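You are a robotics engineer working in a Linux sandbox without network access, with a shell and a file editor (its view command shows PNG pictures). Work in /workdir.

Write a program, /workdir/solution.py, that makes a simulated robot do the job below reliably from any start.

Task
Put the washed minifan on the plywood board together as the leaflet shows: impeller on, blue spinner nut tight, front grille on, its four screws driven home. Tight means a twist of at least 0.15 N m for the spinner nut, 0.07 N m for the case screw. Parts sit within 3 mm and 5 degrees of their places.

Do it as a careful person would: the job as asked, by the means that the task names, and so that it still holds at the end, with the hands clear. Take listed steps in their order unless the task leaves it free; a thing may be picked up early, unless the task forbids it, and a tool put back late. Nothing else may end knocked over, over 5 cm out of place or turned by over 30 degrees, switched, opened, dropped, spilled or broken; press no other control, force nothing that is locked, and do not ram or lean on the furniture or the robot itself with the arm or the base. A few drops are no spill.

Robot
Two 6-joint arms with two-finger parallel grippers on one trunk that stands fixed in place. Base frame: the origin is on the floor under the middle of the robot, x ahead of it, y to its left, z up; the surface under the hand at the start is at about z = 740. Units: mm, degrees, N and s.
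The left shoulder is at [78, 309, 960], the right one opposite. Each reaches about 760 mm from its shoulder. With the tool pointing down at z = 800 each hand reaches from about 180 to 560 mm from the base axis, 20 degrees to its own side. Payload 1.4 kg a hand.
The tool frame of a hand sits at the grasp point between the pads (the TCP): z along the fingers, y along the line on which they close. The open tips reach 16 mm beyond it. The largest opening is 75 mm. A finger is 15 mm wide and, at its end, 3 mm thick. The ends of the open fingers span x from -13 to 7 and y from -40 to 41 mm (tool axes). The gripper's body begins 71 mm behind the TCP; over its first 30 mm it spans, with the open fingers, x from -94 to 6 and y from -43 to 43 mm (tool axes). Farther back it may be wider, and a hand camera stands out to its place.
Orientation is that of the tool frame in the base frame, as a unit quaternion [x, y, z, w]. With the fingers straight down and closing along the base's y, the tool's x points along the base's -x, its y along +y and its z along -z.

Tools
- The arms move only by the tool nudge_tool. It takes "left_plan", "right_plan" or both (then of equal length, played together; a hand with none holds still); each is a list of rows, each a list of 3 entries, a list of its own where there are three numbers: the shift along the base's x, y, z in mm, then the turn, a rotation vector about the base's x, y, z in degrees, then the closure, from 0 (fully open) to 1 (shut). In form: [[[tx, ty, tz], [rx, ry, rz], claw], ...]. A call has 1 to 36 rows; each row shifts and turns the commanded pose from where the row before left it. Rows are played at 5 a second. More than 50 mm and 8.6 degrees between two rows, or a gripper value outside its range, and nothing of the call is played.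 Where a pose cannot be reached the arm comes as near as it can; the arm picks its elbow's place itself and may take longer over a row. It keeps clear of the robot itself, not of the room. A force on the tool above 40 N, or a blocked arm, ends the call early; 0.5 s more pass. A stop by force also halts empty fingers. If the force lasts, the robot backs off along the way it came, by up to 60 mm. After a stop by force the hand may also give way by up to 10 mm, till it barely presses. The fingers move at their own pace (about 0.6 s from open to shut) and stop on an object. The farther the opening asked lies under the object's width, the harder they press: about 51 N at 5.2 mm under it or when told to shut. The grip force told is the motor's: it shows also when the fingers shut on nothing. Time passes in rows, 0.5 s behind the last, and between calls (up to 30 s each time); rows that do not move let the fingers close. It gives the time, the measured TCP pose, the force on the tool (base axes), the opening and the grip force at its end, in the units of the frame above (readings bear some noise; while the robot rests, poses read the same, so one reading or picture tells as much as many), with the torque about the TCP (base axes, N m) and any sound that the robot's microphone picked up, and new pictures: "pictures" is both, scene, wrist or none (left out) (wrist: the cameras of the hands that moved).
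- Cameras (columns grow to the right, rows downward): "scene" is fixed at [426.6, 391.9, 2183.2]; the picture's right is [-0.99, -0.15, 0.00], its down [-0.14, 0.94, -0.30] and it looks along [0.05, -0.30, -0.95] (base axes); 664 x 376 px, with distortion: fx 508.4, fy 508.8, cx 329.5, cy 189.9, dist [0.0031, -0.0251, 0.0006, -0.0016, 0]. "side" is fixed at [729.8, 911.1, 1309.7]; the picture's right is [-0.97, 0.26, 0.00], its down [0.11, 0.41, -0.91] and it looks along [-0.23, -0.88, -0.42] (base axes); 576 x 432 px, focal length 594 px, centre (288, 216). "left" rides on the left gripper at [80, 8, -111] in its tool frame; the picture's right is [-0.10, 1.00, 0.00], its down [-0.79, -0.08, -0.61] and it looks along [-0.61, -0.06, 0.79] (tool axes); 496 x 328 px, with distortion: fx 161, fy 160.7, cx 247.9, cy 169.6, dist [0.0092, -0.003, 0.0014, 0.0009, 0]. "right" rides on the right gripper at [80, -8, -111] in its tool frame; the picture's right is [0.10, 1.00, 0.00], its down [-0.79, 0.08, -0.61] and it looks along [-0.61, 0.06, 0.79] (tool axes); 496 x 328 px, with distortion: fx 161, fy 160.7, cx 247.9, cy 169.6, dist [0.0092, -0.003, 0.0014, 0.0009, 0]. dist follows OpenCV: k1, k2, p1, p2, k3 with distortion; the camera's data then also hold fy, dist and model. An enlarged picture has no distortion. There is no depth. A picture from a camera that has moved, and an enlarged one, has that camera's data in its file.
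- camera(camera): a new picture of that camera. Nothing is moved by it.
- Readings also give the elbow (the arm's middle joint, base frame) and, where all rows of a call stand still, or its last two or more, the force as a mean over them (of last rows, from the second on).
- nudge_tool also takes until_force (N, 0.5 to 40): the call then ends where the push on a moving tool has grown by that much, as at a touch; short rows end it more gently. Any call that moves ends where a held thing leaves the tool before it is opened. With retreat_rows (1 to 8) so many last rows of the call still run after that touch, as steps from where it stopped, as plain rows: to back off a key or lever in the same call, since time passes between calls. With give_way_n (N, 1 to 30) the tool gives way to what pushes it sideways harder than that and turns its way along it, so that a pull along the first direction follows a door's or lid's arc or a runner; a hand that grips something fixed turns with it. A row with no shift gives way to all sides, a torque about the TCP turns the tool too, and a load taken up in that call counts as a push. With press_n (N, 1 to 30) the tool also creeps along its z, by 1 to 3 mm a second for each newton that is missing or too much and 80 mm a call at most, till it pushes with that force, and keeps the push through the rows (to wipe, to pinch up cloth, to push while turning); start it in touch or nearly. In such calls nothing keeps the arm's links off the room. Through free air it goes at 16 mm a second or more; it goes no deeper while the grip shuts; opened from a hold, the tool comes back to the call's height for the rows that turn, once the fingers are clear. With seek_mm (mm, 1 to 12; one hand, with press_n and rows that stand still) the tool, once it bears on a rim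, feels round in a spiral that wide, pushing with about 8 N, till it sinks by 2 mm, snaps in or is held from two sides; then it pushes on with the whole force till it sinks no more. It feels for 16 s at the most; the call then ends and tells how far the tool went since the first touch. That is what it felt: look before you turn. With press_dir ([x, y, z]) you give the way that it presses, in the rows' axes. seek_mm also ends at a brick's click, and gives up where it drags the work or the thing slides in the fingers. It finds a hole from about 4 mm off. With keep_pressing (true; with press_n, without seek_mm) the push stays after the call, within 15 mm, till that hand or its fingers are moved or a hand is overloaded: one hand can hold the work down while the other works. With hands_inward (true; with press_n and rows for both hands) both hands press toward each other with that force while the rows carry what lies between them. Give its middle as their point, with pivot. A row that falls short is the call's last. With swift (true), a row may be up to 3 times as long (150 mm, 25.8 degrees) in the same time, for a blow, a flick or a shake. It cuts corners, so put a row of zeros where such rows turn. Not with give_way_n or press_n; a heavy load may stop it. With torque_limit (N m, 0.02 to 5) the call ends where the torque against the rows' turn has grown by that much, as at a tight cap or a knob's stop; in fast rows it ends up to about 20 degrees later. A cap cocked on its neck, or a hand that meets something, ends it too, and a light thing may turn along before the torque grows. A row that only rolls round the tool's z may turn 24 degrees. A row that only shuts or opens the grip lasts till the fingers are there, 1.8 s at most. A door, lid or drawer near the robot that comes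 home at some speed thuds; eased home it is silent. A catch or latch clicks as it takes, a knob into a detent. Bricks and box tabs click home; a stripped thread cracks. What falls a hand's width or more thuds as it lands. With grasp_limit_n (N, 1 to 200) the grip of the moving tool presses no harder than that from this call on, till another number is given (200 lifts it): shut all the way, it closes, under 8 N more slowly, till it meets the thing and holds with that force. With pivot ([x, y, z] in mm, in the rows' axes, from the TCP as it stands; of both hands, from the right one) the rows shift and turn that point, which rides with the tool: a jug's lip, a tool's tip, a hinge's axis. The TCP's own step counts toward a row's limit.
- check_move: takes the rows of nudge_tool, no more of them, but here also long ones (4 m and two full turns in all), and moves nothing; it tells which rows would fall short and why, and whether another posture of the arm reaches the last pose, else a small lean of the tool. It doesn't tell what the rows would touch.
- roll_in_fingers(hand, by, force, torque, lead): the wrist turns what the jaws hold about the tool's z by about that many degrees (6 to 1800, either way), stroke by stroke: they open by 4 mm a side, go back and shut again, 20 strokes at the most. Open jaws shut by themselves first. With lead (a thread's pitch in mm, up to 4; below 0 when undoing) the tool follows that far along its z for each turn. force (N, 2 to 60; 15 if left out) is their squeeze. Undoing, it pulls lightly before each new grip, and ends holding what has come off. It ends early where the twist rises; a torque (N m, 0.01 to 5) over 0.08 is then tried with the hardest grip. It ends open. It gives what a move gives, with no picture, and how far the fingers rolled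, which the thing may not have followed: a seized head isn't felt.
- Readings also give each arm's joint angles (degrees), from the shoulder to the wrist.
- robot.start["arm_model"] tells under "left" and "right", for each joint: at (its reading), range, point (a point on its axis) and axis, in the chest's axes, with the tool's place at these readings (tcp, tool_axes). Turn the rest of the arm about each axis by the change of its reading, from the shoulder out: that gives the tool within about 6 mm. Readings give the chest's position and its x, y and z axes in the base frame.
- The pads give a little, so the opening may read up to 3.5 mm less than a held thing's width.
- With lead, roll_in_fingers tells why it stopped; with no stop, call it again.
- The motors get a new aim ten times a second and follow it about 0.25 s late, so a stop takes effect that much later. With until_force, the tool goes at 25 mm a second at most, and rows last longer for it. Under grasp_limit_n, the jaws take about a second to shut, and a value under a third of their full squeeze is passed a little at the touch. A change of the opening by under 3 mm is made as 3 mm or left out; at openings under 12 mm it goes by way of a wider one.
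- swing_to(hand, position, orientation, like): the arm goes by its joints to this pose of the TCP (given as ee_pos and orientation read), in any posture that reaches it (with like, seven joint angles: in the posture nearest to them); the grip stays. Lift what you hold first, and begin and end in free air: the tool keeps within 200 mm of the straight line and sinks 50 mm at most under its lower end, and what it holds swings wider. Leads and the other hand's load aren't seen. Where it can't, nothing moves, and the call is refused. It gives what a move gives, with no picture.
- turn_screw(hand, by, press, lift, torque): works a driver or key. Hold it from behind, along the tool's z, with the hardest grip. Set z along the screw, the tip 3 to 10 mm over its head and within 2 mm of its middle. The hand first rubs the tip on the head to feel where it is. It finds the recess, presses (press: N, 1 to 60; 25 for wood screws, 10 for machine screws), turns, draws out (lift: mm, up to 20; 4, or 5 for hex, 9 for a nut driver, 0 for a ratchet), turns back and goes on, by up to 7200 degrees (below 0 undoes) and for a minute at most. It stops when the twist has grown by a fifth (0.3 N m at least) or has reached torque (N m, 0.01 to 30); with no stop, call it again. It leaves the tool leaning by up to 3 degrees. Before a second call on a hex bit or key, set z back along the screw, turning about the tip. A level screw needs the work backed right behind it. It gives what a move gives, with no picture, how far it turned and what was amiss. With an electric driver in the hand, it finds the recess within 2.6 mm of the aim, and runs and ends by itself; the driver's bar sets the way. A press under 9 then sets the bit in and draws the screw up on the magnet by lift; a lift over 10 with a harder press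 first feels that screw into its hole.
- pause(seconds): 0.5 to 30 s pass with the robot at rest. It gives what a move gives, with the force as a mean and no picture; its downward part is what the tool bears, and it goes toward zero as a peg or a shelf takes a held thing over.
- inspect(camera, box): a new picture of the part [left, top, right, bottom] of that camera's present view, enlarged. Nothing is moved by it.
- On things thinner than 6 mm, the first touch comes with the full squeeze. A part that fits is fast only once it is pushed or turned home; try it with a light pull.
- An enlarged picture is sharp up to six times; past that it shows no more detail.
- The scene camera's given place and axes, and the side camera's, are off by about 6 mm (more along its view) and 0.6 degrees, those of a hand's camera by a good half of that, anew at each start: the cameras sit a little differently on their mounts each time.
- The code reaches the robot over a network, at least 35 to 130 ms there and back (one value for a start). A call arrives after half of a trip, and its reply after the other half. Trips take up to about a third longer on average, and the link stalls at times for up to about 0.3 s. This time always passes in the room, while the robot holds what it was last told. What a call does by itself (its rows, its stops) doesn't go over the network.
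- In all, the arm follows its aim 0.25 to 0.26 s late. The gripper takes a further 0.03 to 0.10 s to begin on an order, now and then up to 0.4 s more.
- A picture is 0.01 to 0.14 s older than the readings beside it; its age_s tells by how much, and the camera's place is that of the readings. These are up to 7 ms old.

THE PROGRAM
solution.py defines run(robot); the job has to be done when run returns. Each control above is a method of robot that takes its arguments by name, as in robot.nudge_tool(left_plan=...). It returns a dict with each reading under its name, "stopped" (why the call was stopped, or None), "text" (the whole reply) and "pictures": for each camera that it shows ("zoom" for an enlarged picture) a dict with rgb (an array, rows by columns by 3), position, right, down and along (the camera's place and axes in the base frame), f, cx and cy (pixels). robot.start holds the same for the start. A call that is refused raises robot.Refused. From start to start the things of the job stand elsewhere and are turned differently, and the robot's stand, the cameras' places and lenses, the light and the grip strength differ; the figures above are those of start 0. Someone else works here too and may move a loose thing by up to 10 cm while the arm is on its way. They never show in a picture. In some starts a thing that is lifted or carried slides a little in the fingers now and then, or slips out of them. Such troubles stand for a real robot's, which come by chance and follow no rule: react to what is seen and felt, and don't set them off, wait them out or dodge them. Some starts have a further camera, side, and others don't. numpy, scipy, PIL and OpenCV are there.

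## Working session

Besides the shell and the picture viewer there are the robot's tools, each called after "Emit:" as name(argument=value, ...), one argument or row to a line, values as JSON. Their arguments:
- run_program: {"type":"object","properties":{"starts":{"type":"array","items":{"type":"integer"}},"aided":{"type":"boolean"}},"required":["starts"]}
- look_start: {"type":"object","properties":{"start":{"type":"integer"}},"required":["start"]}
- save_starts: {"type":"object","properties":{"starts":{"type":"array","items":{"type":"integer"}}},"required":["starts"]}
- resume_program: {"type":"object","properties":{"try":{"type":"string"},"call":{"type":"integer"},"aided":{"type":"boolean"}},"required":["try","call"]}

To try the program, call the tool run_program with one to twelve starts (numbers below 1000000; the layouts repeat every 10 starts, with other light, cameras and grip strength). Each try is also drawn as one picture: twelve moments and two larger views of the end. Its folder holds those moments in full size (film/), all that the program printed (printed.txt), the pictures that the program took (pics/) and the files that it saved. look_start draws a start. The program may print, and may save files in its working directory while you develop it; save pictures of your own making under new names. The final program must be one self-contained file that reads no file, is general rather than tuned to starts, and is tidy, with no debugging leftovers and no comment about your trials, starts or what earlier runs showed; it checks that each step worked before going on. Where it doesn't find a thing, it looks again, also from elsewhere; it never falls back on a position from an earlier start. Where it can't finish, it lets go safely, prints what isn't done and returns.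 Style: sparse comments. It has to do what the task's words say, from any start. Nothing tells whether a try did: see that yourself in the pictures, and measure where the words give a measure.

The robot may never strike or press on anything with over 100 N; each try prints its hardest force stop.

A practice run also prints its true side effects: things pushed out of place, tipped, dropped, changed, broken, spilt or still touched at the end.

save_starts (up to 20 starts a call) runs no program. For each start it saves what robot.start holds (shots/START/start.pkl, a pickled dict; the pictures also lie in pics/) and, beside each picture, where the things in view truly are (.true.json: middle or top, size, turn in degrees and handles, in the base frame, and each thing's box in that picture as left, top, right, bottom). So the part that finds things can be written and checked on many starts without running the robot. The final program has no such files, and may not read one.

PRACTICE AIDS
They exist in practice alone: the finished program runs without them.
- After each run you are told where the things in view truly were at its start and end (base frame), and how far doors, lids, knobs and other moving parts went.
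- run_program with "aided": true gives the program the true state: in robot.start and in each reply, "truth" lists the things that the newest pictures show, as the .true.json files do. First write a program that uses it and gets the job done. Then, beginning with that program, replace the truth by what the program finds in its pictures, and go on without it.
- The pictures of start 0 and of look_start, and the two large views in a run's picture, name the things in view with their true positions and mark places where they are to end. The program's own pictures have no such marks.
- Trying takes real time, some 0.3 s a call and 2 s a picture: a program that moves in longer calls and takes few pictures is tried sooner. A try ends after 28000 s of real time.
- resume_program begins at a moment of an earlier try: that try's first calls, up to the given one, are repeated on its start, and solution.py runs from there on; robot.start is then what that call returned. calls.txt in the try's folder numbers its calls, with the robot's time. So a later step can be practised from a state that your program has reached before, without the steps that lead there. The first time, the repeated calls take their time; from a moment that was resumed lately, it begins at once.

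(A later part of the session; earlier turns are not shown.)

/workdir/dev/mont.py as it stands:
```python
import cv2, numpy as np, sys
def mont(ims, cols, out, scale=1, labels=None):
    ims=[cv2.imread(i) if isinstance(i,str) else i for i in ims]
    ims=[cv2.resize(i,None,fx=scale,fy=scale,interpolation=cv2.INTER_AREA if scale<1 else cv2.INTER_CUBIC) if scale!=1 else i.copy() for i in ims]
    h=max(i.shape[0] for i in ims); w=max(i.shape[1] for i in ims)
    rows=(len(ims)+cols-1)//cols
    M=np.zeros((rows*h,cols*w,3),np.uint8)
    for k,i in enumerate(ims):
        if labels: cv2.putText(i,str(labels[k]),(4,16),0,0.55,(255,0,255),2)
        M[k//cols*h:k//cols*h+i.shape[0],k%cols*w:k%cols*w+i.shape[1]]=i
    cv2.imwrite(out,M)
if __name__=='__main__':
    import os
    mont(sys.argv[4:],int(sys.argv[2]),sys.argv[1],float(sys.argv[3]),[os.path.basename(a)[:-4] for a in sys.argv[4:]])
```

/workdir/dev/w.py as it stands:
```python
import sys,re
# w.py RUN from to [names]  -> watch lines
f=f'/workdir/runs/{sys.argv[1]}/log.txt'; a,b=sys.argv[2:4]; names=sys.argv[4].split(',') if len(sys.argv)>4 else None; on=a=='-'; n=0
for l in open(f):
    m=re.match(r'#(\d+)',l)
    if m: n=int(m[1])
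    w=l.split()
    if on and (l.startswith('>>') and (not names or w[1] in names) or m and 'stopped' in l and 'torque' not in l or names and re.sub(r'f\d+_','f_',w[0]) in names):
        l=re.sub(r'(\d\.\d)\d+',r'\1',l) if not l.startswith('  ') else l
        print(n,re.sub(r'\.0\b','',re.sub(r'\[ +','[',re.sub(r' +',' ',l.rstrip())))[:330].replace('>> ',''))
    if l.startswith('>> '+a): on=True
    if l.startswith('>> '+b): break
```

```bash
cd /workdir && for s in 41 51 45 2 13 22 60 64 66 67 68 69; do f=runs/039_start$s/log.txt; echo "== $s: $(grep -E '^>> (draw_board|put_impeller|put_nut|put_grille|put_screws|drive_screw|return_board|return_driver) ' $f | awk '{printf "%s %s; ", substr($2,1,9), $3}')"; echo "   takes: $(grep '^>> take' $f | awk '{print $4,($4=="spinner"?$6:$5)}' | sort | uniq -c | awk '{printf "%s %s %s; ",$1,$2,$3}') lays $(grep -c '^>> lay' $f) strokes $(grep -c '^>> strokes' $f) lands $(grep -c '^>> land ' $f) hovers $(grep -c '^>> hover' $f) fails: $(grep FAILED $f | sort | uniq -c | tr '\n' ';')"; grep -E "stopped in|leant|left the tool|robot's body" $f | grep -v "torque" | cut -c1-250; done
```

```text
== 41: draw_boar t2; put_impel t99; put_nut t333; put_grill t377; put_screw t572; drive_scr t956; drive_scr t1296; drive_scr t1616; drive_scr t1911; return_dr t1964; return_bo t2015; return_dr t2021; 
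   takes: 1 grille True; 1 impeller True; 4 screw True; 3 screwdriver True; 1 spinner True;  lays 3 strokes 17 lands 106 hovers 4 fails: 
   check 436 10 right hand would fall short: row 9, 10 (row 9: the arm would meet the robot's body; short by 19.0 mm and 0.0 degrees; another posture of the arm reaches the last pose)
== 51: draw_boar t2; put_impel t104; put_nut t339; put_grill t386; put_screw t571; drive_scr t962; drive_scr t1649; drive_scr t1984; drive_scr t2325; return_dr t2397; return_bo t2447; return_dr t2454; 
   takes: 1 grille True; 1 impeller True; 4 screw True; 4 screwdriver False; 6 screwdriver True; 1 spinner True;  lays 6 strokes 22 lands 110 hovers 4 fails:       2 >> aim FAILED the screwdriver's tip is not to be seen over the hole;
   check 415 10 right hand would fall short: row 9, 10 (row 9: the arm would meet the robot's body; short by 33.0 mm and 0.0 degrees; no clear posture reaches the last pose from here; it
#735 travel t1041.0 r at [271.52 -40.57 -26.81] err [0. 0. 0.] [ 0. -0. -0.] F [ 0.3 -0.6  1. ] M [0.0, 0.01, -0.01] gap 0.0 38.4 stopped in row 27 (right hand): the held thing left the tool; the commanded pose is now the measured one stopped in row 
#947 travel t1337.7 r at [159.49 -36.84  28.45] err [0. 0. 0.] [0. 0. 0.] F [-1.4 -0.8 -0.4] M [0.02, -0.03, -0.01] gap 0.0 38.3 stopped in row 4 (right hand): the held thing left the tool; the commanded pose is now the measured one stopped in row 4 
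== 45: draw_boar t2; put_impel t136; put_nut t375; put_grill t421; put_screw t600; drive_scr t991; drive_scr t1638; drive_scr t1967; drive_scr t2320; return_dr t2376; return_bo t2426; return_dr t2432; 
   takes: 1 grille True; 1 impeller True; 4 screw True; 3 screwdriver True; 1 spinner True;  lays 3 strokes 27 lands 124 hovers 4 fails: 
#345 settle t519.3 r at [227.17 -77.75 -41.6 ] err [0. 0. 0.] [0. 0. 0.] F [-1.   0.2  0. ] M [-0.02, 0.01, -0.04] gap 21.7 0.1 out of reach right hand out of reach, approached as far as the arm can: row 1 (row 1: the arm would meet the robot's body;
   check 432 10 right hand would fall short: row 9, 10 (row 9: the arm would meet the robot's body; short by 42.0 mm and 0.0 degrees; no clear posture reaches the last pose from here; it
   check 433 10 right hand would fall short: row 9, 10 (row 9: the arm would meet the robot's body; short by 25.0 mm and 0.0 degrees; another posture of the arm reaches the last pose)
   check 434 10 right hand would fall short: row 9, 10 (row 9: the arm would meet the robot's body; short by 42.0 mm and 0.0 degrees; no clear posture reaches the last pose from here; it
== 2: draw_boar t2; put_impel t108; put_nut t346; put_grill t391; put_screw FAILED; return_dr t889; return_bo t916; return_dr t916; 
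   takes: 1 grille True; 1 impeller True; 32 screw False; 4 screw True; 1 spinner True;  lays 1 strokes 0 lands 0 hovers 3 fails:       1 >> put_screws FAILED 1 of the screws could not be stood in the holes;      4 >> search FAILED the screw was not found;
#372 travel t536.2 r at [120.17 -83.93  67.03] err [0. 0. 0.] [-0.  0.  0.] F [-1.5 -0.6 -1.6] M [0.05, -0.02, 0.02] gap 0.0 45.3 stopped in row 7 (right hand): the held thing left the tool; the commanded pose is now the measured one stopped in row 7
== 13: draw_boar t2; put_impel t111; put_nut t340; put_grill t388; put_screw t564; drive_scr t954; drive_scr t1424; drive_scr t1811; drive_scr t2179; return_dr t2243; return_bo t2313; return_dr t2320; 
   takes: 1 grille True; 1 impeller True; 4 screw True; 5 screwdriver True; 1 spinner True;  lays 5 strokes 20 lands 109 hovers 4 fails: 
#1554 slide_board t2263.9 r at [ 150.81 -119.31  -68.33] err [0. 0. 0.] [-0.  0.  0.] F [ 0.3 -2.2 -0.3] M [0.36, 0.32, 0.0] gap 17.7 60.2 stopped in row 4 (right hand): the arm was blocked; the commanded pose is now the measured one stops so far: 1 
#1555 slide_board t2269.0 r at [ 140.06 -117.5   -67.62] err [0. 0. 0.] [-0. -0.  0.] F [ 0.1  0.4 -3.9] M [0.02, 0.16, 0.06] gap 17.5 59.5 stopped in row 23 (right hand): the arm was blocked; the commanded pose is now the measured one stops so far: 
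== 22: draw_boar t4; put_impel t108; put_nut t341; put_grill t391; put_screw t587; drive_scr t986; drive_scr t1312; drive_scr t1629; drive_scr t1933; return_dr t1994; return_bo t2022; return_dr t2028; 
   takes: 1 grille True; 1 impeller True; 4 screw True; 4 screwdriver True; 1 spinner True;  lays 4 strokes 16 lands 105 hovers 6 fails:       1 >> aim FAILED the screwdriver's tip is not to be seen over the hole;
#500 travel t644.6 r at [275.77  12.48  58.67] err [0. 0. 0.] [-0. -0.  0.] F [-2.9  0.7 -0.6] M [0.0, 0.03, 0.0] gap 0.0 45.2 stopped in row 8 (right hand): the held thing left the tool; the commanded pose is now the measured one heard: thud | stopp
== 60: draw_boar t2; put_impel t150; put_nut t399; put_grill t448; put_screw t650; drive_scr t1034; drive_scr t1438; drive_scr t1780; drive_scr t2110; return_dr t2168; return_bo t2196; return_dr t2203; 
   takes: 1 grille True; 1 impeller True; 4 screw True; 3 screwdriver True; 1 spinner True;  lays 3 strokes 19 lands 106 hovers 4 fails: 
   check 460 10 right hand would fall short: row 9, 10 (row 9: the arm would meet the robot's body; short by 36.0 mm and 0.0 degrees; no clear posture reaches the last pose from here; it
== 64: draw_boar t4; put_impel t102; put_nut t344; put_grill t391; put_screw t586; drive_scr t1038; drive_scr t1662; drive_scr t2008; drive_scr t2311; return_dr t2361; return_bo t2389; return_dr t2395; 
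   takes: 1 grille True; 1 impeller True; 4 screw True; 5 screwdriver True; 1 spinner True;  lays 5 strokes 25 lands 118 hovers 5 fails: 
#1052 lower t1428.2 r at [272.34 -39.19 -67.78] err [0. 0. 0.] [-0. -0. -0.] F [-2.6  0.2  2.8] M [0.0, -0.01, 0.02] gap 30.4 53.8 stopped in row 4 (right hand): the force on the tool passed its limit at 44 N (the readings are from after the stop); t
#1679 travel t2316.8 r at [269.64 -48.81 -28.74] err [0. 0. 0.] [ 0.  0. -0.] F [-0.9 -0.5  0.6] M [0.0, 0.03, 0.06] gap 0.0 42.3 stopped in row 22 (right hand): the held thing left the tool; the commanded pose is now the measured one stops so far: 1
   check 1697 9 right hand would fall short: row 8, 9 (row 8: the arm would meet the robot's body; short by 44.0 mm and 0.0 degrees; no clear posture reaches the last pose from here; it 
== 66: draw_boar t2; put_impel t106; put_nut t328; put_grill t376; put_screw t552; drive_scr t939; drive_scr t1252; drive_scr t1559; drive_scr t1854; return_dr t1916; return_bo t1945; return_dr t1951; 
   takes: 1 grille True; 1 impeller True; 4 screw True; 3 screwdriver True; 1 spinner True;  lays 3 strokes 16 lands 101 hovers 4 fails: 
== 67: draw_boar t2; put_impel t106; put_nut t337; put_grill t384; put_screw t552; drive_scr t928; drive_scr t1333; drive_scr t1638; drive_scr t1954; return_dr t2018; return_bo t2042; return_dr t2048; 
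   takes: 1 grille True; 1 impeller True; 4 screw True; 3 screwdriver True; 1 spinner True;  lays 3 strokes 18 lands 110 hovers 4 fails: 
== 68: draw_boar t2; put_impel t104; put_nut t362; put_grill t410; put_screw t600; drive_scr t970; drive_scr t1442; drive_scr t1758; drive_scr t2123; return_dr t2177; return_bo t2227; return_dr t2234; 
   takes: 1 grille True; 1 impeller True; 4 screw True; 4 screwdriver True; 1 spinner True;  lays 4 strokes 20 lands 111 hovers 4 fails: 
   check 453 10 right hand would fall short: row 9, 10 (row 9: the arm would meet the robot's body; short by 32.0 mm and 0.0 degrees; no clear posture reaches the last pose from here; it
   check 1529 9 right hand would fall short: row 8, 9 (row 8: the arm would meet the robot's body; short by 34.0 mm and 0.0 degrees; another posture of the arm reaches the last pose)
== 69: draw_boar t2; put_impel t104; put_nut t334; put_grill t380; put_screw t557; drive_scr t932; drive_scr t1633; drive_scr t1922; drive_scr t2230; return_dr t2289; return_bo t2318; return_dr t2324; 
   takes: 1 grille True; 1 impeller True; 4 screw True; 5 screwdriver True; 1 spinner True;  lays 5 strokes 28 lands 112 hovers 4 fails: 
```

```bash
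cd /workdir && cat dev/pv.py dev/lg.py dev/vz.py | head -60; awk '/^#408 /{p=1} /^#478 /{p=0} p' runs/039_start2/log.txt | grep -v "head_on_ear" | cut -c1-170 | head -70; ls runs/039_start2 | grep '^g' | tr '\n' ' '
```

```text
exec(open('/workdir/dev/vz.py').read())
cols,s=int(sys.argv[1]),float(sys.argv[2]); mont([picture(f,s,dots=not os.environ.get('RAW')) for f in sys.argv[3:]],cols,'/workdir/v/a.png')
import sys,re
f=sys.argv[1]; f=f if f.endswith('.txt') else f'/workdir/runs/{f}/log.txt'
a=int(sys.argv[2]) if len(sys.argv)>2 else 0; b=int(sys.argv[3]) if len(sys.argv)>3 else 10**9
skip=sys.argv[4].split(',') if len(sys.argv)>4 else []
n=a if a==0 else -1
for l in open(f):
    m=re.match(r'#(\d+) (\S+)',l)
    if m: n=int(m[1])
    if a<=n<=b and not (m and (m[2] in skip or '#' in skip) and 'stopped' not in l and 'reach' not in l and 'sound' not in l):
        l=re.sub(r'\[ +','[',re.sub(r' +',' ',l.rstrip())); l=re.sub(r'(\d\.\d)\d+',r'\1',l) if m else l
        print(l[:260])
import sys,json,pickle,glob,os,time
sys.path.insert(0,'/workdir/dev')
from mont import mont
for f in sorted(glob.glob('/workdir/src/*.py')): exec(compile(open(f).read(),f,'exec'))
np.set_printoptions(precision=2,suppress=True,linewidth=170)
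def overlay(shot,items,s=1.5,gamma=1):
    im=np.ascontiguousarray((255*(shot.rgb[...,::-1]/255)**gamma).astype(np.uint8)); im[shot.free==0]//=2
    im=cv2.resize(im,None,fx=s,fy=s,interpolation=cv2.INTER_CUBIC)
    for (model,T),col in zip(items,[(255,0,255),(255,255,0),(0,0,255)]):
        for u,v in (Edges(shot,model,T).pixel+.5)*s-.5: cv2.circle(im,(int(u*16),int(v*16)),14,col,-1,cv2.LINE_AA,4)
    return im
def marks(shot,model,T,s=3,gamma=1,crop=None,tone=None):
    im=np.ascontiguousarray((255*(shot.rgb[...,::-1]/255)**gamma).astype(np.uint8))
    if tone: im=cv2.cvtColor(cv2.normalize(shot.tone(tone),None,0,255,cv2.NORM_MINMAX).astype(np.uint8),cv2.COLOR_GRAY2BGR)
    im[shot.free==0]//=2
    im=cv2.resize(im,None,fx=s,fy=s,interpolation=cv2.INTER_CUBIC); e=Edges(shot,model,T)
    if len(e.points)<1: return im
    a,f,g=e.nearest(shot,2)
    for (u,v),k,w in zip((e.pixel+.5)*s-.5,f,a): cv2.circle(im,(int(u*16),int(v*16)),20,(0,0,255) if not k else (0,200,0) if abs(w)<.8 else (255,0,255),-1,cv2.LINE_AA,4)
    if crop is not None:
        lo=np.maximum((e.pixel.min(0)-crop)*s,0).astype(int); hi=((e.pixel.max(0)+crop)*s).astype(int); im=im[lo[1]:hi[1],lo[0]:hi[0]]
    return np.ascontiguousarray(im)
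def diagnose(items,model,reach=2.5):
    """items: (shot,T). per call site in the model: share found, median offset px and mm"""
    import inspect, collections
    acc=collections.defaultdict(list)
    for shot,T in items:
        o=Outline(at(inv(T),shot.camera[:3,3])); sites=[]; add=o.add
        def spy(*a,**k):
            f=sys._getframe(1)
            while 'b_vision' in f.f_code.co_filename: f=f.f_back
            sites.append((f.f_code.co_filename,f.f_lineno)); add(*a,**k)
        o.add=spy; model(o)
        for site,part in zip(sites,o.parts):
            if len(part[0])==0: continue
            e=Edges(shot,lambda q:q.parts.append(part),T)
            if len(e.points)==0: continue
            a,f,g=e.nearest(shot,reach); d=shot.local(at(T,e.points))[:,2]/shot.f
            acc[site]+=list(zip(a,f,g,a*d))
    import linecache
    for site,v in sorted(acc.items()):
        v=np.array(v); k=v[:,1]>0
        if k.any(): print('%4d found %.2f px %5.2f mm %5.2f mad %.2f con %.2f |'%(len(v),k.mean(),np.median(v[k,0]),np.median(v[k,3]),np.median(abs(v[k,0]-np.median(v[k,0]))),np.median(v[k,2])),linecache.getline(*site).strip()[:80])
def load(f):
    d=pickle.load(open(f,'rb')); s=Shot(dict(rgb=cv2.imdecode(d['rgb'],1),f=d['f'],cx=d['centre'][0],cy=d['centre'][1]),d['camera']); s.free=cv2.imdecode(d['free'],0); return s,d
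def picture(f,s=1,gamma=.8,dots=True):
    shot,d=load(f); im=np.ascontiguousarray((255*(shot.rgb[...,::-1]/255)**gamma).astype(np.uint8))
#408 travel t574.0 r at [ 216.65 -129.06  -13.58] err [ 0.74  3.34 -0.7 ] [-0.02  0.06  0.21] F [-0.4  0.2  1.1] M [-0.03, 0.03, 0.0] gap 21.9 0.1  
    f112_screw_in_holder score 0.50 n 95 off [ 0.96 -0.19 -0.14  0.14 -0.17 -0.  ] 0.1s
>> take t574 screw False 21.9 None
#411 travel t577.0 r at [192.45 -91.94 160.29] err [ 0.07 -2.17 -1.27] [ 0.1  -0.03 -0.1 ] F [-1.3 -0.8 -0.8] M [0.01, 0.0, 0.0] gap 75.0 0.0  
#414 travel t579.3 r at [134.57 -63.7   78.13] err [2.05 0.59 0.86] [-0.23 -0.09  0.13] F [-1.1  0.4  0.4] M [-0.01, 0.0, -0.02] gap 75.0 0.1  
    f114_fallen_screw score 0.27 n 49 off [ 0.63 -0.42  5.64  5.48  0.01 -0.81] 0.2s
    f115_fallen_screw score 0.29 n 47 off [ 0.79  2.17  4.82 12.07  0.01 -1.78] 0.1s
    f116_fallen_screw score 0.47 n 39 off [-3.18  4.89 -0.96 -0.12 -0.31  0.  ] 0.1s
#417 travel t582.4 r at [  35.75 -188.57   64.94] err [-1.71 -2.99  1.58] [-0.11  0.38 -0.03] F [0.1 0.1 0.6] M [0.0, 0.02, 0.0] gap 75.0 0.1  
    f117_fallen_screw score 0.28 n 49 off [-0.03 -0.77 -0.03 -0.42  0.    0.06] 0.1s
    f118_fallen_screw score 0.32 n 49 off [-0.42  0.96 -2.39  2.28  0.   -0.34] 0.1s
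    f119_fallen_screw score 0.15 n 40 off [ 0.09  1.79 -0.05 -0.01 -0.01 -0.  ] 0.1s
#420 travel t585.0 r at [ 103.4  -179.41  163.6 ] err [ 0.83  1.23 -3.26] [ 0.09 -0.01 -0.11] F [0.4 1.2 0.5] M [0.01, 0.0, -0.03] gap 75.0 0.1  
#423 travel t587.7 r at [134.52 -63.28  79.83] err [-0.16  0.76  2.56] [-0.22 -0.09  0.15] F [-0.7  0.7 -0.2] M [0.0, 0.02, 0.01] gap 75.0 0.0  
    f121_fallen_screw score 0.28 n 49 off [-0.01  2.54  1.76 -2.76 -0.    0.41] 0.1s
    f122_fallen_screw score 0.31 n 47 off [ 0.69 -3.59  4.56 -4.13  0.01  0.61] 0.2s
    f123_fallen_screw score 0.35 n 38 off [-4.92  0.24 -0.47  0.22 -0.11 -0.  ] 0.1s
#426 travel t590.8 r at [256.87 -30.54 152.21] err [ 0.13 -0.24 -2.12] [-0.07 -0.15 -0.16] F [-0.7 -0.3  0. ] M [0.0, -0.03, 0.04] gap 75.0 0.0  
#429 travel t593.4 r at [135.08 -66.52  79.78] err [-0.02  0.84  2.47] [ 0.12 -0.04  0.05] F [0.6 0.1 0.6] M [-0.01, 0.04, 0.01] gap 75.0 0.0  
    f125_fallen_screw score 0.29 n 49 off [ 0.77 -0.46  6.86 -1.79  0.01  0.26] 0.1s
    f126_fallen_screw score 0.33 n 47 off [ 0.57  0.95  3.43  5.97  0.   -0.88] 0.1s
    f127_fallen_screw score 0.40 n 40 off [-0.14  4.74 -0.47 -0.21 -0.12 -0.  ] 0.1s
#432 travel t597.7 r at [357.77 173.93  63.33] err [-1.39 -1.69 -0.68] [-0.07  0.25 -0.03] F [ 0.5 -0.3  0.3] M [0.02, -0.01, 0.0] gap 75.0 0.1  
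    f128_fallen_screw score 0.32 n 49 off [-0.45  0.06  1.03 -8.82 -0.02  1.3 ] 0.2s
    f129_fallen_screw score 0.37 n 46 off [-0.55 -3.88 -2.22 -5.49  0.03  0.81] 0.1s
    f130_fallen_screw score 0.25 n 45 off [ 3.39  3.01  0.52 -0.04  0.01 -0.  ] 0.1s
#435 travel t602.7 r at [ 29.03  -8.12 146.32] err [1.52 0.59 0.71] [ 0.22 -0.07  0.08] F [-1.1 -0.7 -0.8] M [0.02, -0.02, 0.02] gap 75.0 0.0  
#438 travel t605.8 r at [ -94.64 -173.    152.79] err [-0.16  1.47 -1.94] [-0.05  0.17 -0.05] F [-0.1 -0.5  0.2] M [0.03, -0.05, 0.01] gap 75.0 0.1  
#441 travel t608.5 r at [-147.8   -75.39  110.59] err [-2.12  1.57  1.86] [-0.06 -0.17 -0.06] F [-1.8 -1.9 -0.3] M [0.02, -0.01, 0.02] gap 75.0 0.3  
>> search FAILED the screw was not found
#444 travel t611.6 r at [-33.71 -80.37 166.  ] err [ 1.02  0.19 -2.84] [ 0.26 -0.25 -0.  ] F [1.1 1.1 1.9] M [-0.02, 0.0, -0.02] gap 75.0 0.1  
    f134_grille score 0.82 n 373 off [ 2.87  1.45  0.5  -0.01 -0.08  0.05] 0.5s
#451 travel t616.1 r at [ 22.05 -70.27 176.62] err [ 0.35 -2.86  0.59] [-0.16  0.17 -0.19] F [-0.8 -0.6 -1. ] M [-0.03, -0.03, -0.01] gap 75.0 0.0  
    f139_grille score 0.80 n 384 off [0.89 1.76 0.07 0.06 0.07 0.18] 0.7s
#458 travel t620.5 r at [ 72.29 -46.67 171.05] err [0.27 0.7  1.59] [-0.38 -0.09  0.13] F [-2.3 -0.6 -1.8] M [-0.01, -0.04, -0.06] gap 75.0 0.0  
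    f144_grille score 0.81 n 380 off [-0.71  0.27 -0.61  0.1   0.14  0.18] 0.5s
#465 travel t624.1 r at [ 52.14 -69.19 168.93] err [ 0.3   0.48 -0.46] [ 0.58 -0.01 -0.01] F [-2.2 -1.3 -1.7] M [0.02, -0.01, 0.06] gap 75.0 0.1  
    f149_grille score 0.83 n 377 off [-1.33  0.01 -0.12 -0.07  0.08  0.21] 0.4s
#472 travel t628.5 r at [ -5.28 -88.62 168.85] err [-0.83  0.78 -0.05] [0.03 0.15 0.16] F [0.  0.4 1.3] M [-0.04, -0.01, 0.0] gap 75.0 0.1  
    f154_grille score 0.83 n 376 off [ 0.33  0.24  0.49 -0.   -0.09  0.09] 0.5s
>> find_heads t628 [(array([-0.96, -0.21, 14.03]), []), (array([-0.72, -0.01, 13.57]), [([562.0, -69.0, 846.0], -66.0, 0)]), (None, []), (array([-1.41, -0.29, 13.56]), [(
#480 travel t634.2 r at [176.49 -79.   -12.85] err [ 1.61 -2.07  0.03] [-0.37 -0.08 -0.41] F [-1.1  0.1  0.6] M [0.0, 0.04, -0.03] gap 21.8 0.0  
    f159_screw_in_holder score 0.50 n 94 off [ 2.34 -0.16 -0.08  0.26 -0.26  0.  ] 0.1s
>> take t634 screw False 21.8 None
#483 travel t637.4 r at [219.37 -81.69 -11.2 ] err [-1.41  0.06  1.68] [-0.2  -0.02  0.11] F [0.1 0.7 1.4] M [-0.03, 0.0, 0.01] gap 21.8 0.1  
    f160_screw_in_holder score 0.50 n 95 off [ 1.9  -0.69 -0.05  0.17 -0.13  0.  ] 0.2s
>> take t637 screw False 21.8 None
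#486 travel t640.8 r at [ 174.39 -129.5   -15.05] err [ 0.77  0.02 -2.23] [ 0.24  0.08 -0.16] F [-0.2  0.8  0.8] M [-0.02, 0.02, 0.02] gap 21.8 0.0  
    f161_screw_in_holder score 0.49 n 94 off [ 2.03 -0.67  0.08  0.37 -0.01 -0.  ] 0.2s
>> take t641 screw False 21.8 None
#489 travel t644.0 r at [ 219.76 -129.71  -12.29] err [0.59 0.02 0.52] [ 0.26 -0.21  0.14] F [0.2 0.5 0.2] M [-0.01, 0.02, 0.0] gap 21.8 0.0  
    f162_screw_in_holder score 0.51 n 95 off [ 0.85 -0.67  0.55  0.28  0.05 -0.  ] 0.2s
>> take t644 screw False 21.8 None
#492 travel t647.4 r at [174.5  -82.24 -11.76] err [-1.89 -0.67  1.13] [-0.38  0.01  0.08] F [0.  0.9 0.6] M [0.01, 0.01, 0.02] gap 21.8 0.1  
    f163_screw_in_holder score 0.49 n 95 off [ 1.89 -0.34 -0.04  0.24 -0.08 -0.  ] 0.2s
>> take t647 screw False 21.8 None
#495 travel t650.5 r at [217.68 -79.81 -12.59] err [0.19 2.06 0.28] [0.02 0.1  0.17] F [0.4 0.6 0.5] M [0.01, 0.0, 0.01] gap 21.8 0.0  
    f164_screw_in_holder score 0.48 n 95 off [ 0.99 -0.52  0.08  0.1  -0.13 -0.  ] 0.1s
>> take t650 screw False 21.8 None
#498 travel t653.9 r at [ 174.06 -129.55  -12.87] err [ 0.67  0.32 -0.03] [ 0.1   0.06 -0.07] F [0.3 0.6 1.2] M [0.0, 0.06, 0.03] gap 21.8 0.1  
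    f165_screw_in_holder score 0.50 n 94 off [ 1.45 -0.52  0.53  0.13  0.01 -0.  ] 0.1s
>> take t654 screw False 21.8 None
#501 travel t657.1 r at [ 221.23 -129.54  -14.32] err [ 0.99 -1.38 -1.48] [-0.03 -0.13 -0.16] F [ 0.8 -0.2  1.2] M [-0.01, 0.02, 0.0] gap 21.8 0.0  
    f166_screw_in_holder score 0.48 n 95 off [ 1.03 -0.63  0.29  0.3  -0.1   0.  ] 0.1s
>> take t657 screw False 21.8 None
#504 travel t660.1 r at [189.75 -92.94 161.61] err [-1.09 -0.1   0.13] [ 0.04 -0.09  0.12] F [-1.7 -1.5 -0.1] M [0.01, 0.04, 0.03] gap 74.6 0.1  
#507 travel t662.4 r at [132.61 -67.43  78.53] err [-1.13  1.11  1.25] [ 0.09 -0.08 -0.07] F [-0.8  0.2  0.4] M [-0.01, 0.0, 0.0] gap 74.6 0.0  
    f168_fallen_screw score 0.30 n 49 off [  0.57  -2.12   5.73 -18.45   0.02   2.71] 0.2s
    f169_fallen_screw score 0.43 n 47 off [ 1.09 -0.37  4.38  4.6  -0.1  -0.68] 0.1s
    f170_fallen_screw score 0.41 n 41 off [-2.57  0.14 -0.44  0.16 -0.13 -0.  ] 0.1s
g001_-30.pkl g008_-70.pkl g016_-65.pkl g029_-77.pkl g038_-67.pkl g113_-83.pkl g120_-83.pkl g124_-83.pkl g131_-83.pkl g132_-83.pkl g133_-83.pkl g167_-83.pkl g174_-83.pkl g178_-83.pkl g185_-83.pkl g186_-83.pkl g187_-83.pkl g222_-83.pkl g229_-83.pkl g233_-83.pkl g237_-83.pkl g238_-83.pkl g239_-83.pkl g274_-83.pkl g281_-83.pkl g285_-83.pkl g292_-83.pkl g293_-83.pkl g294_-83.pkl 
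```

```bash
cd /workdir && grep -h "screw_in_holder score" runs/03[3-9]_*/log.txt | awk '{print $3}' | sort -n | uniq -c | awk '{printf "%s:%s ",$2,$1}'; echo; grep "fallen_screw" runs/039_start2/log.txt | awk '{printf "%s %s; ",$1,$3}' | sed 's/_fallen_screw//g'; cd runs/039_start2; RAW=1 python3 ../../dev/pv.py 2 1.6 f116_fallen_screw.pkl f123_fallen_screw.pkl g113_-83.pkl g120_-83.pkl
```

```text
0.35:1 0.43:2 0.45:1 0.46:4 0.47:7 0.48:14 0.49:13 0.50:10 0.51:8 0.52:4 0.53:2 0.54:2 0.56:2 0.57:1 0.58:1 0.59:3 0.60:6 0.61:9 0.62:14 0.63:14 0.64:14 0.65:12 0.66:7 0.67:9 0.68:12 0.69:18 0.70:12 0.71:13 0.72:10 0.73:11 0.74:11 0.75:10 0.76:22 0.77:18 0.78:14 0.79:10 0.80:11 0.81:17 0.82:25 0.83:21 0.84:31 0.85:32 0.86:26 0.87:27 0.88:23 0.89:16 0.90:12 0.91:5 0.92:5 0.93:6 0.94:2 
f114 0.27; f115 0.29; f116 0.47; f117 0.28; f118 0.32; f119 0.15; f121 0.28; f122 0.31; f123 0.35; f125 0.29; f126 0.33; f127 0.40; f128 0.32; f129 0.37; f130 0.25; f168 0.30; f169 0.43; f170 0.41; f171 0.28; f172 0.30; f173 0.18; f175 0.31; f176 0.29; f177 0.35; f179 0.28; f180 0.30; f181 0.40; f182 0.11; f183 0.13; f184 0.21; f223 0.30; f224 0.28; f225 0.55; f226 0.30; f227 0.30; f228 0.17; f230 0.27; f231 0.30; f232 0.42; f234 0.30; f235 0.33; f236 0.41; f275 0.36; f276 0.41; f277 0.39; f278 0.28; f279 0.30; f280 0.18; f282 0.33; f283 0.28; f284 0.36; f286 0.23; f287 0.19; f288 0.38; f289 0.29; f290 0.47; f291 0.23; 
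```

View /workdir/v/a.png

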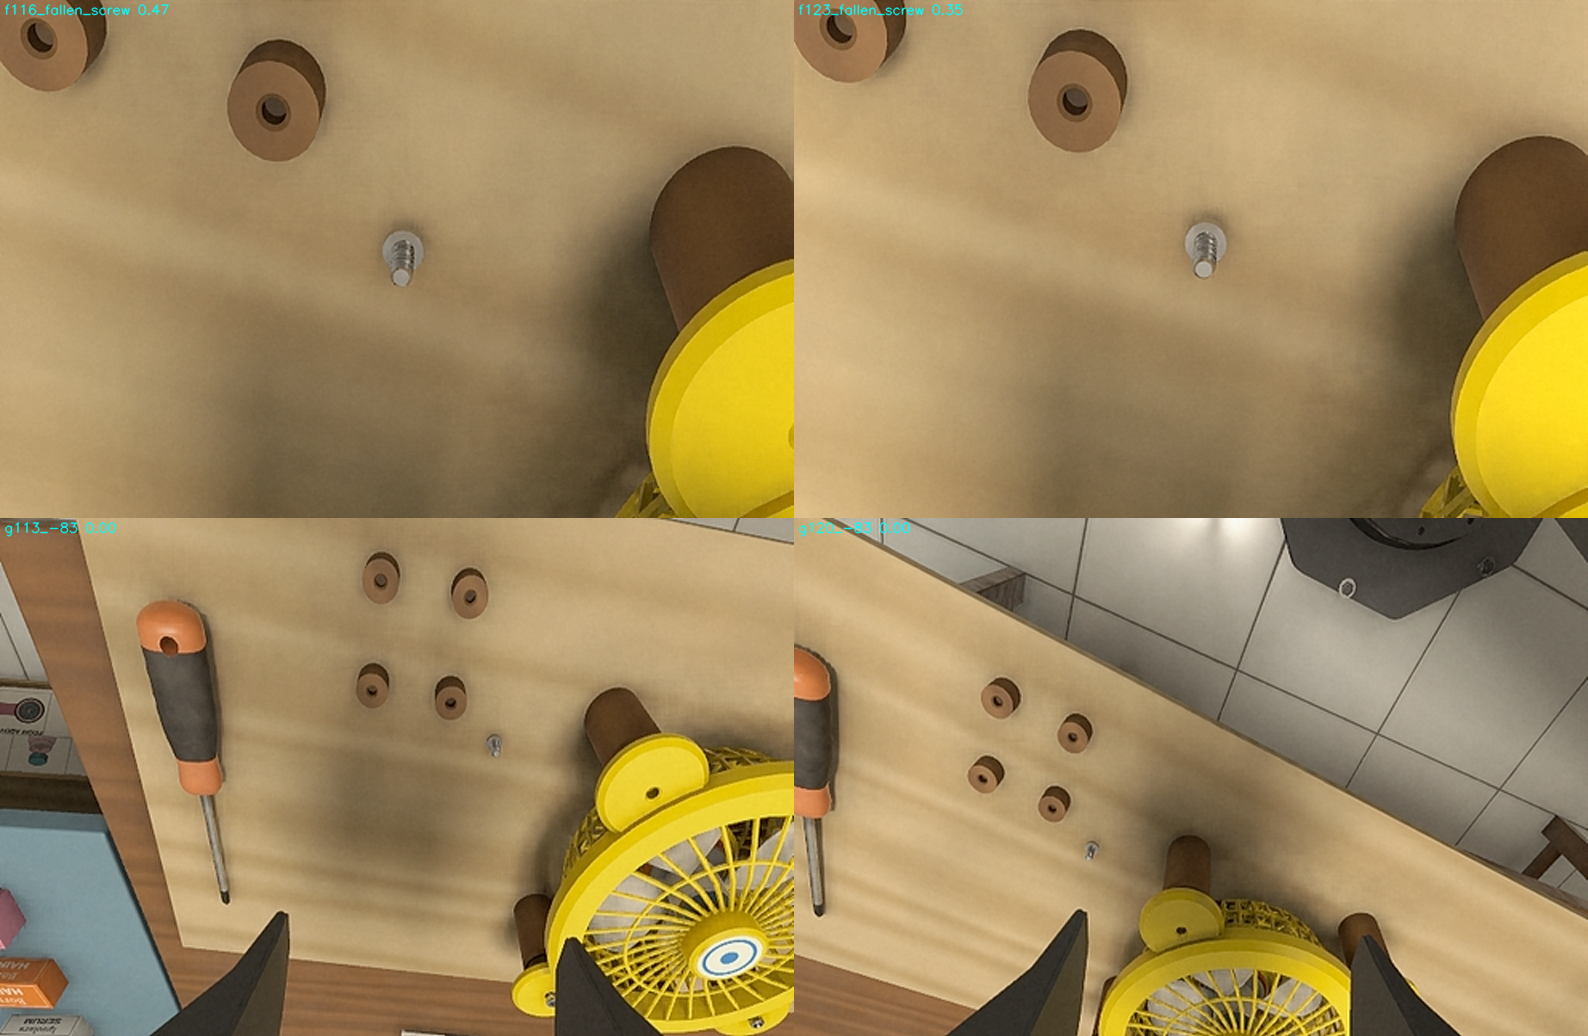

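```bash
cd /workdir && for s in 45 69; do echo == $s; python3 dev/w.py 039_start$s drive_screw return_driver take,lay,aim,strokes,drive_screw | awk '/drive_screw/{n++} n<1' | sed 's/\[-76.1 76.1\]//' | cut -c1-170; done
```

```text
== 45
705 aim t996  top 13.9 spot 14.3 [1.7 -0.4 15.9] tilt 1 [142.2 3 80.3] [([623, -87, 846], -143, 0)]
733 strokes t1044 False
739 aim t1044  top 13.4 spot 13.7 [-5.5 -0.8 15] tilt 2.5 [138.7 -0 82.7] [([623, -87, 845], -19, 0)]
751 strokes t1066 False
765 aim t1066  top 10.4 spot 13.7 [4.6 5.3 12.6] tilt 1 [142.3 0.4 80.6] [([623, -87, 845], -19, 0)]
828 strokes t1174 False
834 aim t1174  top 12.5 spot 12.3 [0.2 0.5 15.2] tilt 0.3 [142.2 0.9 80.7] [([623, -87, 844], -18, 0)]
852 strokes t1205 False
858 aim t1205  top 12.5 spot 12.2 [-0.9 -2.3 15.1] tilt 0.6 [139.7 2.4 82.5] [([623, -87, 844], -110, 0)]
870 strokes t1227 False
876 aim t1227  top 12.3 spot 12.2 [0.2 1.9 13.9] tilt 0.7 [140 1.9 82.3 ] [([623, -87, 844], -110, 0)]
926 strokes t1306 False
932 aim t1306  top 11.9 spot 11.1 [1.9 3.6 13.2] tilt 0.4 [142.6 2.2 81.8] [([623, -87, 844], 160, 0)]
946 strokes t1334 False
952 aim t1334  top 12.2 spot 10.9 [0.8 -0.7 14.7] tilt 0.3 [142.3 3.6 79.8] [([623, -87, 844], 154, 0)]
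957 strokes t1347 False
963 aim t1347  top 12.2 spot 10.9 [3.7 -1.6 8] tilt 0.1 [142.3 3.5 83] [([623, -87, 844], 154, 0)]
981 strokes t1378 False
987 aim t1378  top 12.1 spot 10.8 [-0 0.3 15] tilt 0.7 [141.7 1.1 82] [([622, -87, 843], 67, 0)]
1005 strokes t1409 False
1011 aim t1409  top 12.1 spot 10.6 [0.1 2.8 12.8] tilt 0.8 [142.9 0.5 81.3] [([623, -87, 843], -22, 0)]
1031 strokes t1446 False
1037 aim t1446  top 11.4 spot 10.2 [0.2 0.7 13.9] tilt 0.5 [142.2 1.2 81.8] [([622, -87, 843], 158, 0)]
1051 strokes t1473 False
1057 aim t1473  top 11.1 spot 10.1 [0.8 1.9 13.5] tilt 0.6 [142.1 1.3 82.4] [([622, -87, 843], 67, 0)]
1122 strokes t1574 False
1128 aim t1574  top 10.2 spot 10 [0.9 2.4 14.8] tilt 0.3 [144.6 -0.1 78.8] [([622, -87, 842], 71, 0)]
1157 strokes t1623 True
1163 aim t1623  top 9.9 spot 10 [-0.3 1.5 12.6] tilt 1.8 [144.5 -0.6 81.1] [([622, -87, 842], 164, 0)]
== 69
697 aim t937  top 14.7 spot 14.3 [1.4 -0.2 17.1] tilt 0.5 [146.8 -0.3 64.9] [([599, -20, 846], -81, 0)]
710 strokes t962 False
716 aim t962  top 14.1 spot 14.1 [-3.6 -0.3 12.1] tilt 2.1 [142.7 1 71] [([599, -20, 846], -142, 0)]
734 strokes t994 False
740 aim t994  top 14.1 spot 13.9 [-1.3 2.1 13.1] tilt 0.6 [141.4 -2.3 68.9] [([599, -20, 846], 161, 0)]
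764 strokes t1036 False
770 aim t1036  top 13.6 spot 13.6 [0.6 4.2 13.1] tilt 0.5 [142 -2.1 68.9] [([598, -20, 845], -16, 0)]
795 strokes t1079 False
801 aim t1079  top 12.7 spot 13 [-4.8 0.4 15.3 ] tilt 3.3 [136.2 -0.3 77.6] [([598, -20, 845], 74, 0)]
811 strokes t1098 False
817 aim t1098  top 12.8 spot 13 [-4 0.2 17.4] tilt 3.2 [130.3 -3.2 79.2] [([598, -20, 845], 74, 0)]
822 strokes t1112 False
828 aim t1112  top 12.9 spot 13 [-0.2 0.6 16.3] tilt 0.7 [124.1 -6.9 73.3 ] [([598, -20, 845], 74, 0)]
846 lay t1147 screwdriver
864 take t1170 screwdriver True 31.3 [140 -0.4 72.5]
871 aim t1178  top 12.9 spot 13 [-4.4 4.6 12.1] tilt 1.8 [138.3 -5.9 80.4] [([598, -20, 845], 74, 0)]
891 strokes t1215 False
897 aim t1215  top 12.6 spot 12.7 [-2.4 1.9 17] tilt 1.2 [137.1 -4 80.5] [([598, -20, 844], -102, 0)]
917 strokes t1248 False
923 aim t1248  top 12.7 spot 12.5 [0.6 5.2 13.2] tilt 0.5 [137 -4.1 79.9] [([598, -20, 844], 169, 0)]
957 strokes t1301 False
967 aim t1301  top 12.1 spot 12 [1.8 0.7 12.6] tilt 3.2 [141.5 -1.7 72.3] [([598, -19, 844], -101, 0)]
992 strokes t1349 False
998 aim t1349  top 11.6 spot 11.5 [1.4 3.5 12.7 ] tilt 3.7 [145 -3.8 62] [([598, -19, 843], -11, 0)]
1014 strokes t1378 False
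1020 aim t1378  top 11 spot 11.3 [0 -1.6 9] tilt 2.8 [149.6 -1 56.1] [([598, -19, 843], -56, 0)]
1034 strokes t1404 False
1040 aim t1404  top 11.9 spot 11.3 [-3.7 -0.7 15.1] tilt 1.1 [146.7 -2.3 55.1] [([598, -19, 843], -56, 0)]
1053 strokes t1429 False
1059 aim t1429  top 10.9 spot 11.1 [5 3.3 9.4] tilt 1.9 [149.6 -3.1 49.7] [([598, -19, 843], -142, 0)]
1070 strokes t1451 False
1076 aim t1451  top 11.4 spot 10.9 [0.4 -0.8 16.2] tilt 4.6 [148.1 -2.9 38.5] [([598, -19, 843], 133, 0)]
1091 strokes t1478 False
1097 aim t1478  top 11.2 spot 10.8 [3.5 3 10.5] tilt 2.7 [149.7 -3 31.1] [([598, -19, 843], 75, 0)]
1109 lay t1509 screwdriver
1126 take t1532 screwdriver True 32.9 [143.2 -0.2 71.5]
1133 aim t1540  top 10.6 spot 10.8 [7.1 -1 15.3] tilt 1.9 [146 -2.5 69] [([598, -19, 843], 75, 0)]
1181 strokes t1619 True
1187 aim t1619  top 10.1 spot 10 [-0.1 1.5 14.7 ] tilt 0.4 [145.6 -2.5 68.7] [([598, -19, 842], -133, 0)]
```

```bash
cd /workdir && python3 dev/lg.py 039_start13 1546 1566 | cut -c1-200; echo; python3 dev/lg.py 039_start64 1040 1058 | cut -c1-200
```

```text
#1546 grip_peg t2252.1 r at [177.3 -127.9 -67.7] err [0.9 -2.1 0.0] [-0.1 0.1 -0.1] F [0.4 -0.2 1. ] M [0.0, -0.0, -0.0] gap 39.3 0.1
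#1547 settle t2253.0 r at [174.0 -129.7 -68.4] err [-0.5 1.4 -0.5] [-0.1 -0.0 0.0] F [2.3 1. -2.2] M [-0.0, 0.0, 0.0] gap 39.3 0.1
#1548 settle t2253.9 r at [175.3 -128.9 -68.2] err [0.1 0.0 -0.3] [-0.1 -0.0 -0.0] F [0. 0.9 -0.3] M [-0.0, -0.0, -0.0] gap 39.3 0.0
#1549 grip_peg t2254.9 r at [175.7 -127.7 -68.0] err [1.2 -0.4 -0.1] [-0.2 -0.3 -0.1] F [-0.7 -2.1 0.4] M [0.1, 0.1, 0.0] gap 17.5 60.4
#1550 slide_board t2257.8 r at [164.4 -121.7 -68.0] err [-40.5 -31.3 -8.8] [-7.4 9. -1.0] F [-9. -12.9 2.4] M [0.5, 0.1, -0.2] gap 17.7 59.7
#1551 slide_board t2259.4 r at [153.0 -114.8 -67.9] err [-49.0 -38.0 -12.8 ] [-8.9 11.3 -0.6] F [-9. -9. 1.9] M [0.1, 0.4, 0.0] gap 17.7 59.9
#1552 slide_board t2261.0 r at [150.6 -113.3 -68.0] err [-64.0 -53.2 -17.3] [-12.1 14.5 -1.3] F [-11.7 -18.3 5. ] M [0.7, 0.3, -0.1] gap 17.7 60.0
#1553 slide_board t2262.5 r at [149.5 -112.5 -67.9] err [-77.8 -65.3 -24.7] [-14.9 17.8 -1.6] F [-15.9 -24.9 9.4] M [1.5, 0.1, -0.3] gap 17.7 60.2
#1554 slide_board t2263.9 r at [150.8 -119.3 -68.3] err [0. 0. 0.] [-0. 0. 0.] F [0.3 -2.2 -0.3] M [0.3, 0.3, 0.0] gap 17.7 60.2 stopped in row 4 (right hand): the arm was blocked; the commanded pose 
#1555 slide_board t2269.0 r at [140.0 -117.5 -67.6] err [0. 0. 0.] [-0. -0. 0.] F [0.1 0.4 -3.9] M [0.0, 0.1, 0.0] gap 17.5 59.5 stopped in row 23 (right hand): the arm was blocked; the commanded pose
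#1556 slide_board t2275.3 r at [68.9 -38.7 -52.4] err [-35.7 -31.8 -38.9] [-8.3 9.4 -0.9] F [-8.5 -7.3 -12.4] M [-0.1, -0.1, -0.0] gap 17.5 59.8 stops so far: 2
#1557 slide_board t2278.2 r at [28.0 -3.5 -63.2] err [-37.8 -37.8 -24.2] [-8.8 9.1 -0.0] F [-13.2 -14.6 2.2] M [0.2, 0.1, 0.0] gap 17.5 60.5 stops so far: 2
#1558 slide_board t2279.9 r at [24.8 -3.0 -64.5] err [-47.4 -56.2 -21.2] [-12.4 11.4 -1.5] F [-14.8 -19.5 6.2] M [0.5, 0.2, -0.1] gap 17.7 60.0 stops so far: 2
#1559 slide_board t2280.9 r at [23.9 -2.5 -64.2] err [-50.6 -62.8 -24.7] [-14.4 12.3 -1.7] F [-10.1 -17.9 8.5] M [0.5, 0.4, -0.0] gap 17.7 60.3 stops so far: 2
#1560 slide_board t2281.9 r at [1.6 9.5 -63.1] err [-39.8 -48.6 -26.9] [-11.9 9.7 -0.9] F [-10.8 -9. -4. ] M [-0.4, 0.1, 0.0] gap 17.5 59.8 stops so far: 2
#1561 release t2283.2 r at [-2.3 16.3 -63.5] err [7.0 3.3 0.8 ] [1.2 -1.7 -0.1] F [3. 3.3 -1. ] M [-0.2, 0.0, -0.1] gap 17.5 60.0 stops so far: 2
#1562 release t2284.2 r at [-2.4 16.2 -63.4] err [6.9 3.4 0.9 ] [1.1 -1.7 -0.0] F [0.3 0.1 0.3] M [0.0, -0.0, -0.0] gap 38.4 0.1 stops so far: 2
#1563 release t2286.2 r at [-5.7 22.9 -19.6] err [7.2 2.5 -1.0] [0.9 -1.6 0.0] F [-0.9 1. -1.1] M [0.0, -0.0, 0.0] gap 38.4 0.1 stops so far: 2
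#1565 travel t2289.1 r at [61.4 -82.3 107. ] err [0.5 -1.1 2.8] [0.0 -0.1 -0.3] F [-0.2 -0.3 0.6] M [-0.0, 0.0, -0.0] gap 75.0 0.1 stops so far: 2
 f631_grille score 0.71 n 348 off [-3.42 3.74 2.06 0.19 0.36 0.21] 0.5s
>> slide_board t2289 [-159.68 123.26 0. ] [616.42 131.22 840.36] -93.28726918670715 [('motor cag', [([629.0, 129.0, 797.0], -94.0, 0)])]

#1043 travel t1412.0 l at [-285.8 -118.7 227.4] err [-6.6 1.7 0.7] [-0.0 -0.0 0.6] F [2. 0.5 1.4] M [0.0, 0.0, 0.0] gap 75.1 0.0
#1044 settle t1412.7 l at [-290.8 -111.0 227.9] err [2.4 0.7 1.3] [-0.0 -0.2 -0.0] F [-5.1 0.1 -2.6] M [-0.0, -0.0, 0.0] gap 75.1 0.1
 f453_grille score 0.84 n 166 off [0.94 -0.78 -0.84 -0.01 -0.08 -0.31] 0.2s
 f454_driver_tip score 0.57 n 81 off [-5.87 -2.2 1.95 -1.05 1.47 0. ] 0.2s
 f455_driver_tip score 0.64 n 73 off [-0.56 1.69 5.44 -0.05 -0. 0. ] 0.9s
 f456_head_on_ear score 0.75 n 80 off [-0.65 0.8 0.86 0.05 -0.12 0. ] 0.1s
>> sight_tip (array([-0.69, 0.78, 0.86]), array([1.81, -2.15, 4.58])) [([601.0, -21.0, 843.0], 72.0, 0)]
>> correct 9.77 [1.16 -8.01 16.44] [124.4 0.85 67.73] [-0.86 -0. -0.52]
>> aim t1402 [-76.1 76.1] top 11.54 spot 10.62 [1.16 -8.01 16.44] tilt 0.1 [124.4 0.85 67.73] [([601.0, -21.0, 843.0], 72.0, 0)]
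#1047 travel t1417.9 l at [-267.3 -436.7 167.3] err [1.9 -0.2 -1.7] [-0.1 -0.2 -0.2] F [1.5 0.2 1.3] M [0.0, 0.0, -0.0] gap 75.1 0.0
#1048 travel t1424.8 r at [268.7 -47.5 -44.8] err [-0.9 2.0 4.9] [0.5 0.6 0.2] F [0.4 -0.5 0.5] M [-0.0, -0.0, -0.0] gap 30.4 54.1
 f457_screwdriver score 0.58 n 78 off [9.29 -1.8 -2.72 -0. -3.23 0.28] 0.1s
>> in_hand screwdriver True [121.94 -0.97 77.09] [-0.83 -0. -0.56]
#1050 settle t1426.1 r at [271.3 -42.9 -68.5] err [4.5 -2.7 3.1] [-1.2 -1.0 0.5] F [-2.9 0.6 8.5] M [0.1, 0.0, 0.0] gap 30.4 54.3
#1051 settle t1426.9 r at [270.9 -43.2 -67.9] err [4.5 -2.2 0.3] [-1.0 -1.1 0.5] F [1.2 0.9 -1.9] M [-0.1, -0.1, 0.0] gap 30.4 54.3
#1052 lower t1428.2 r at [272.3 -39.1 -67.7] err [0. 0. 0.] [-0. -0. -0.] F [-2.6 0.2 2.8] M [0.0, -0.0, 0.0] gap 30.4 53.8 stopped in row 4 (right hand): the force on the tool passed its limit at 44 
#1053 release t1429.0 r at [272.4 -38.9 -67.9] err [0.0 -0.2 0.8] [0.0 0.1 -0.0] F [-3.5 2.5 6.3] M [0.1, -0.0, 0.1] gap 30.4 54.4 stops so far: 1, the hardest at 44 N
#1054 release t1430.0 r at [278.2 -38.1 -67.4] err [-2.9 -5.1 1.8] [-1.1 0.4 -0.4 ] F [-2.6 -0.4 5.4] M [0.1, -0.0, 0.0] gap 58.3 0.0 stops so far: 1, the hardest at 44 N
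#1055 release t1431.9 r at [277.6 -38.4 -23.6] err [0.0 0.5 -1.3] [0.5 0.0 -0.0] F [-0.6 0. -0.1] M [-0.0, -0.0, -0.0] gap 58.3 0.1 stops so far: 1, the hardest at 44 N
>> lay t1432 screwdriver
#1057 travel t1438.0 r at [234.4 -47.6 157.4 ] err [-1.7 0.1 -0.2] [0.2 -0.2 0.3] F [-1.1 -0.3 -1.2] M [0.0, 0.0, 0.0] gap 75.1 0.0 stops so far: 1, the hardest at 44 N
```

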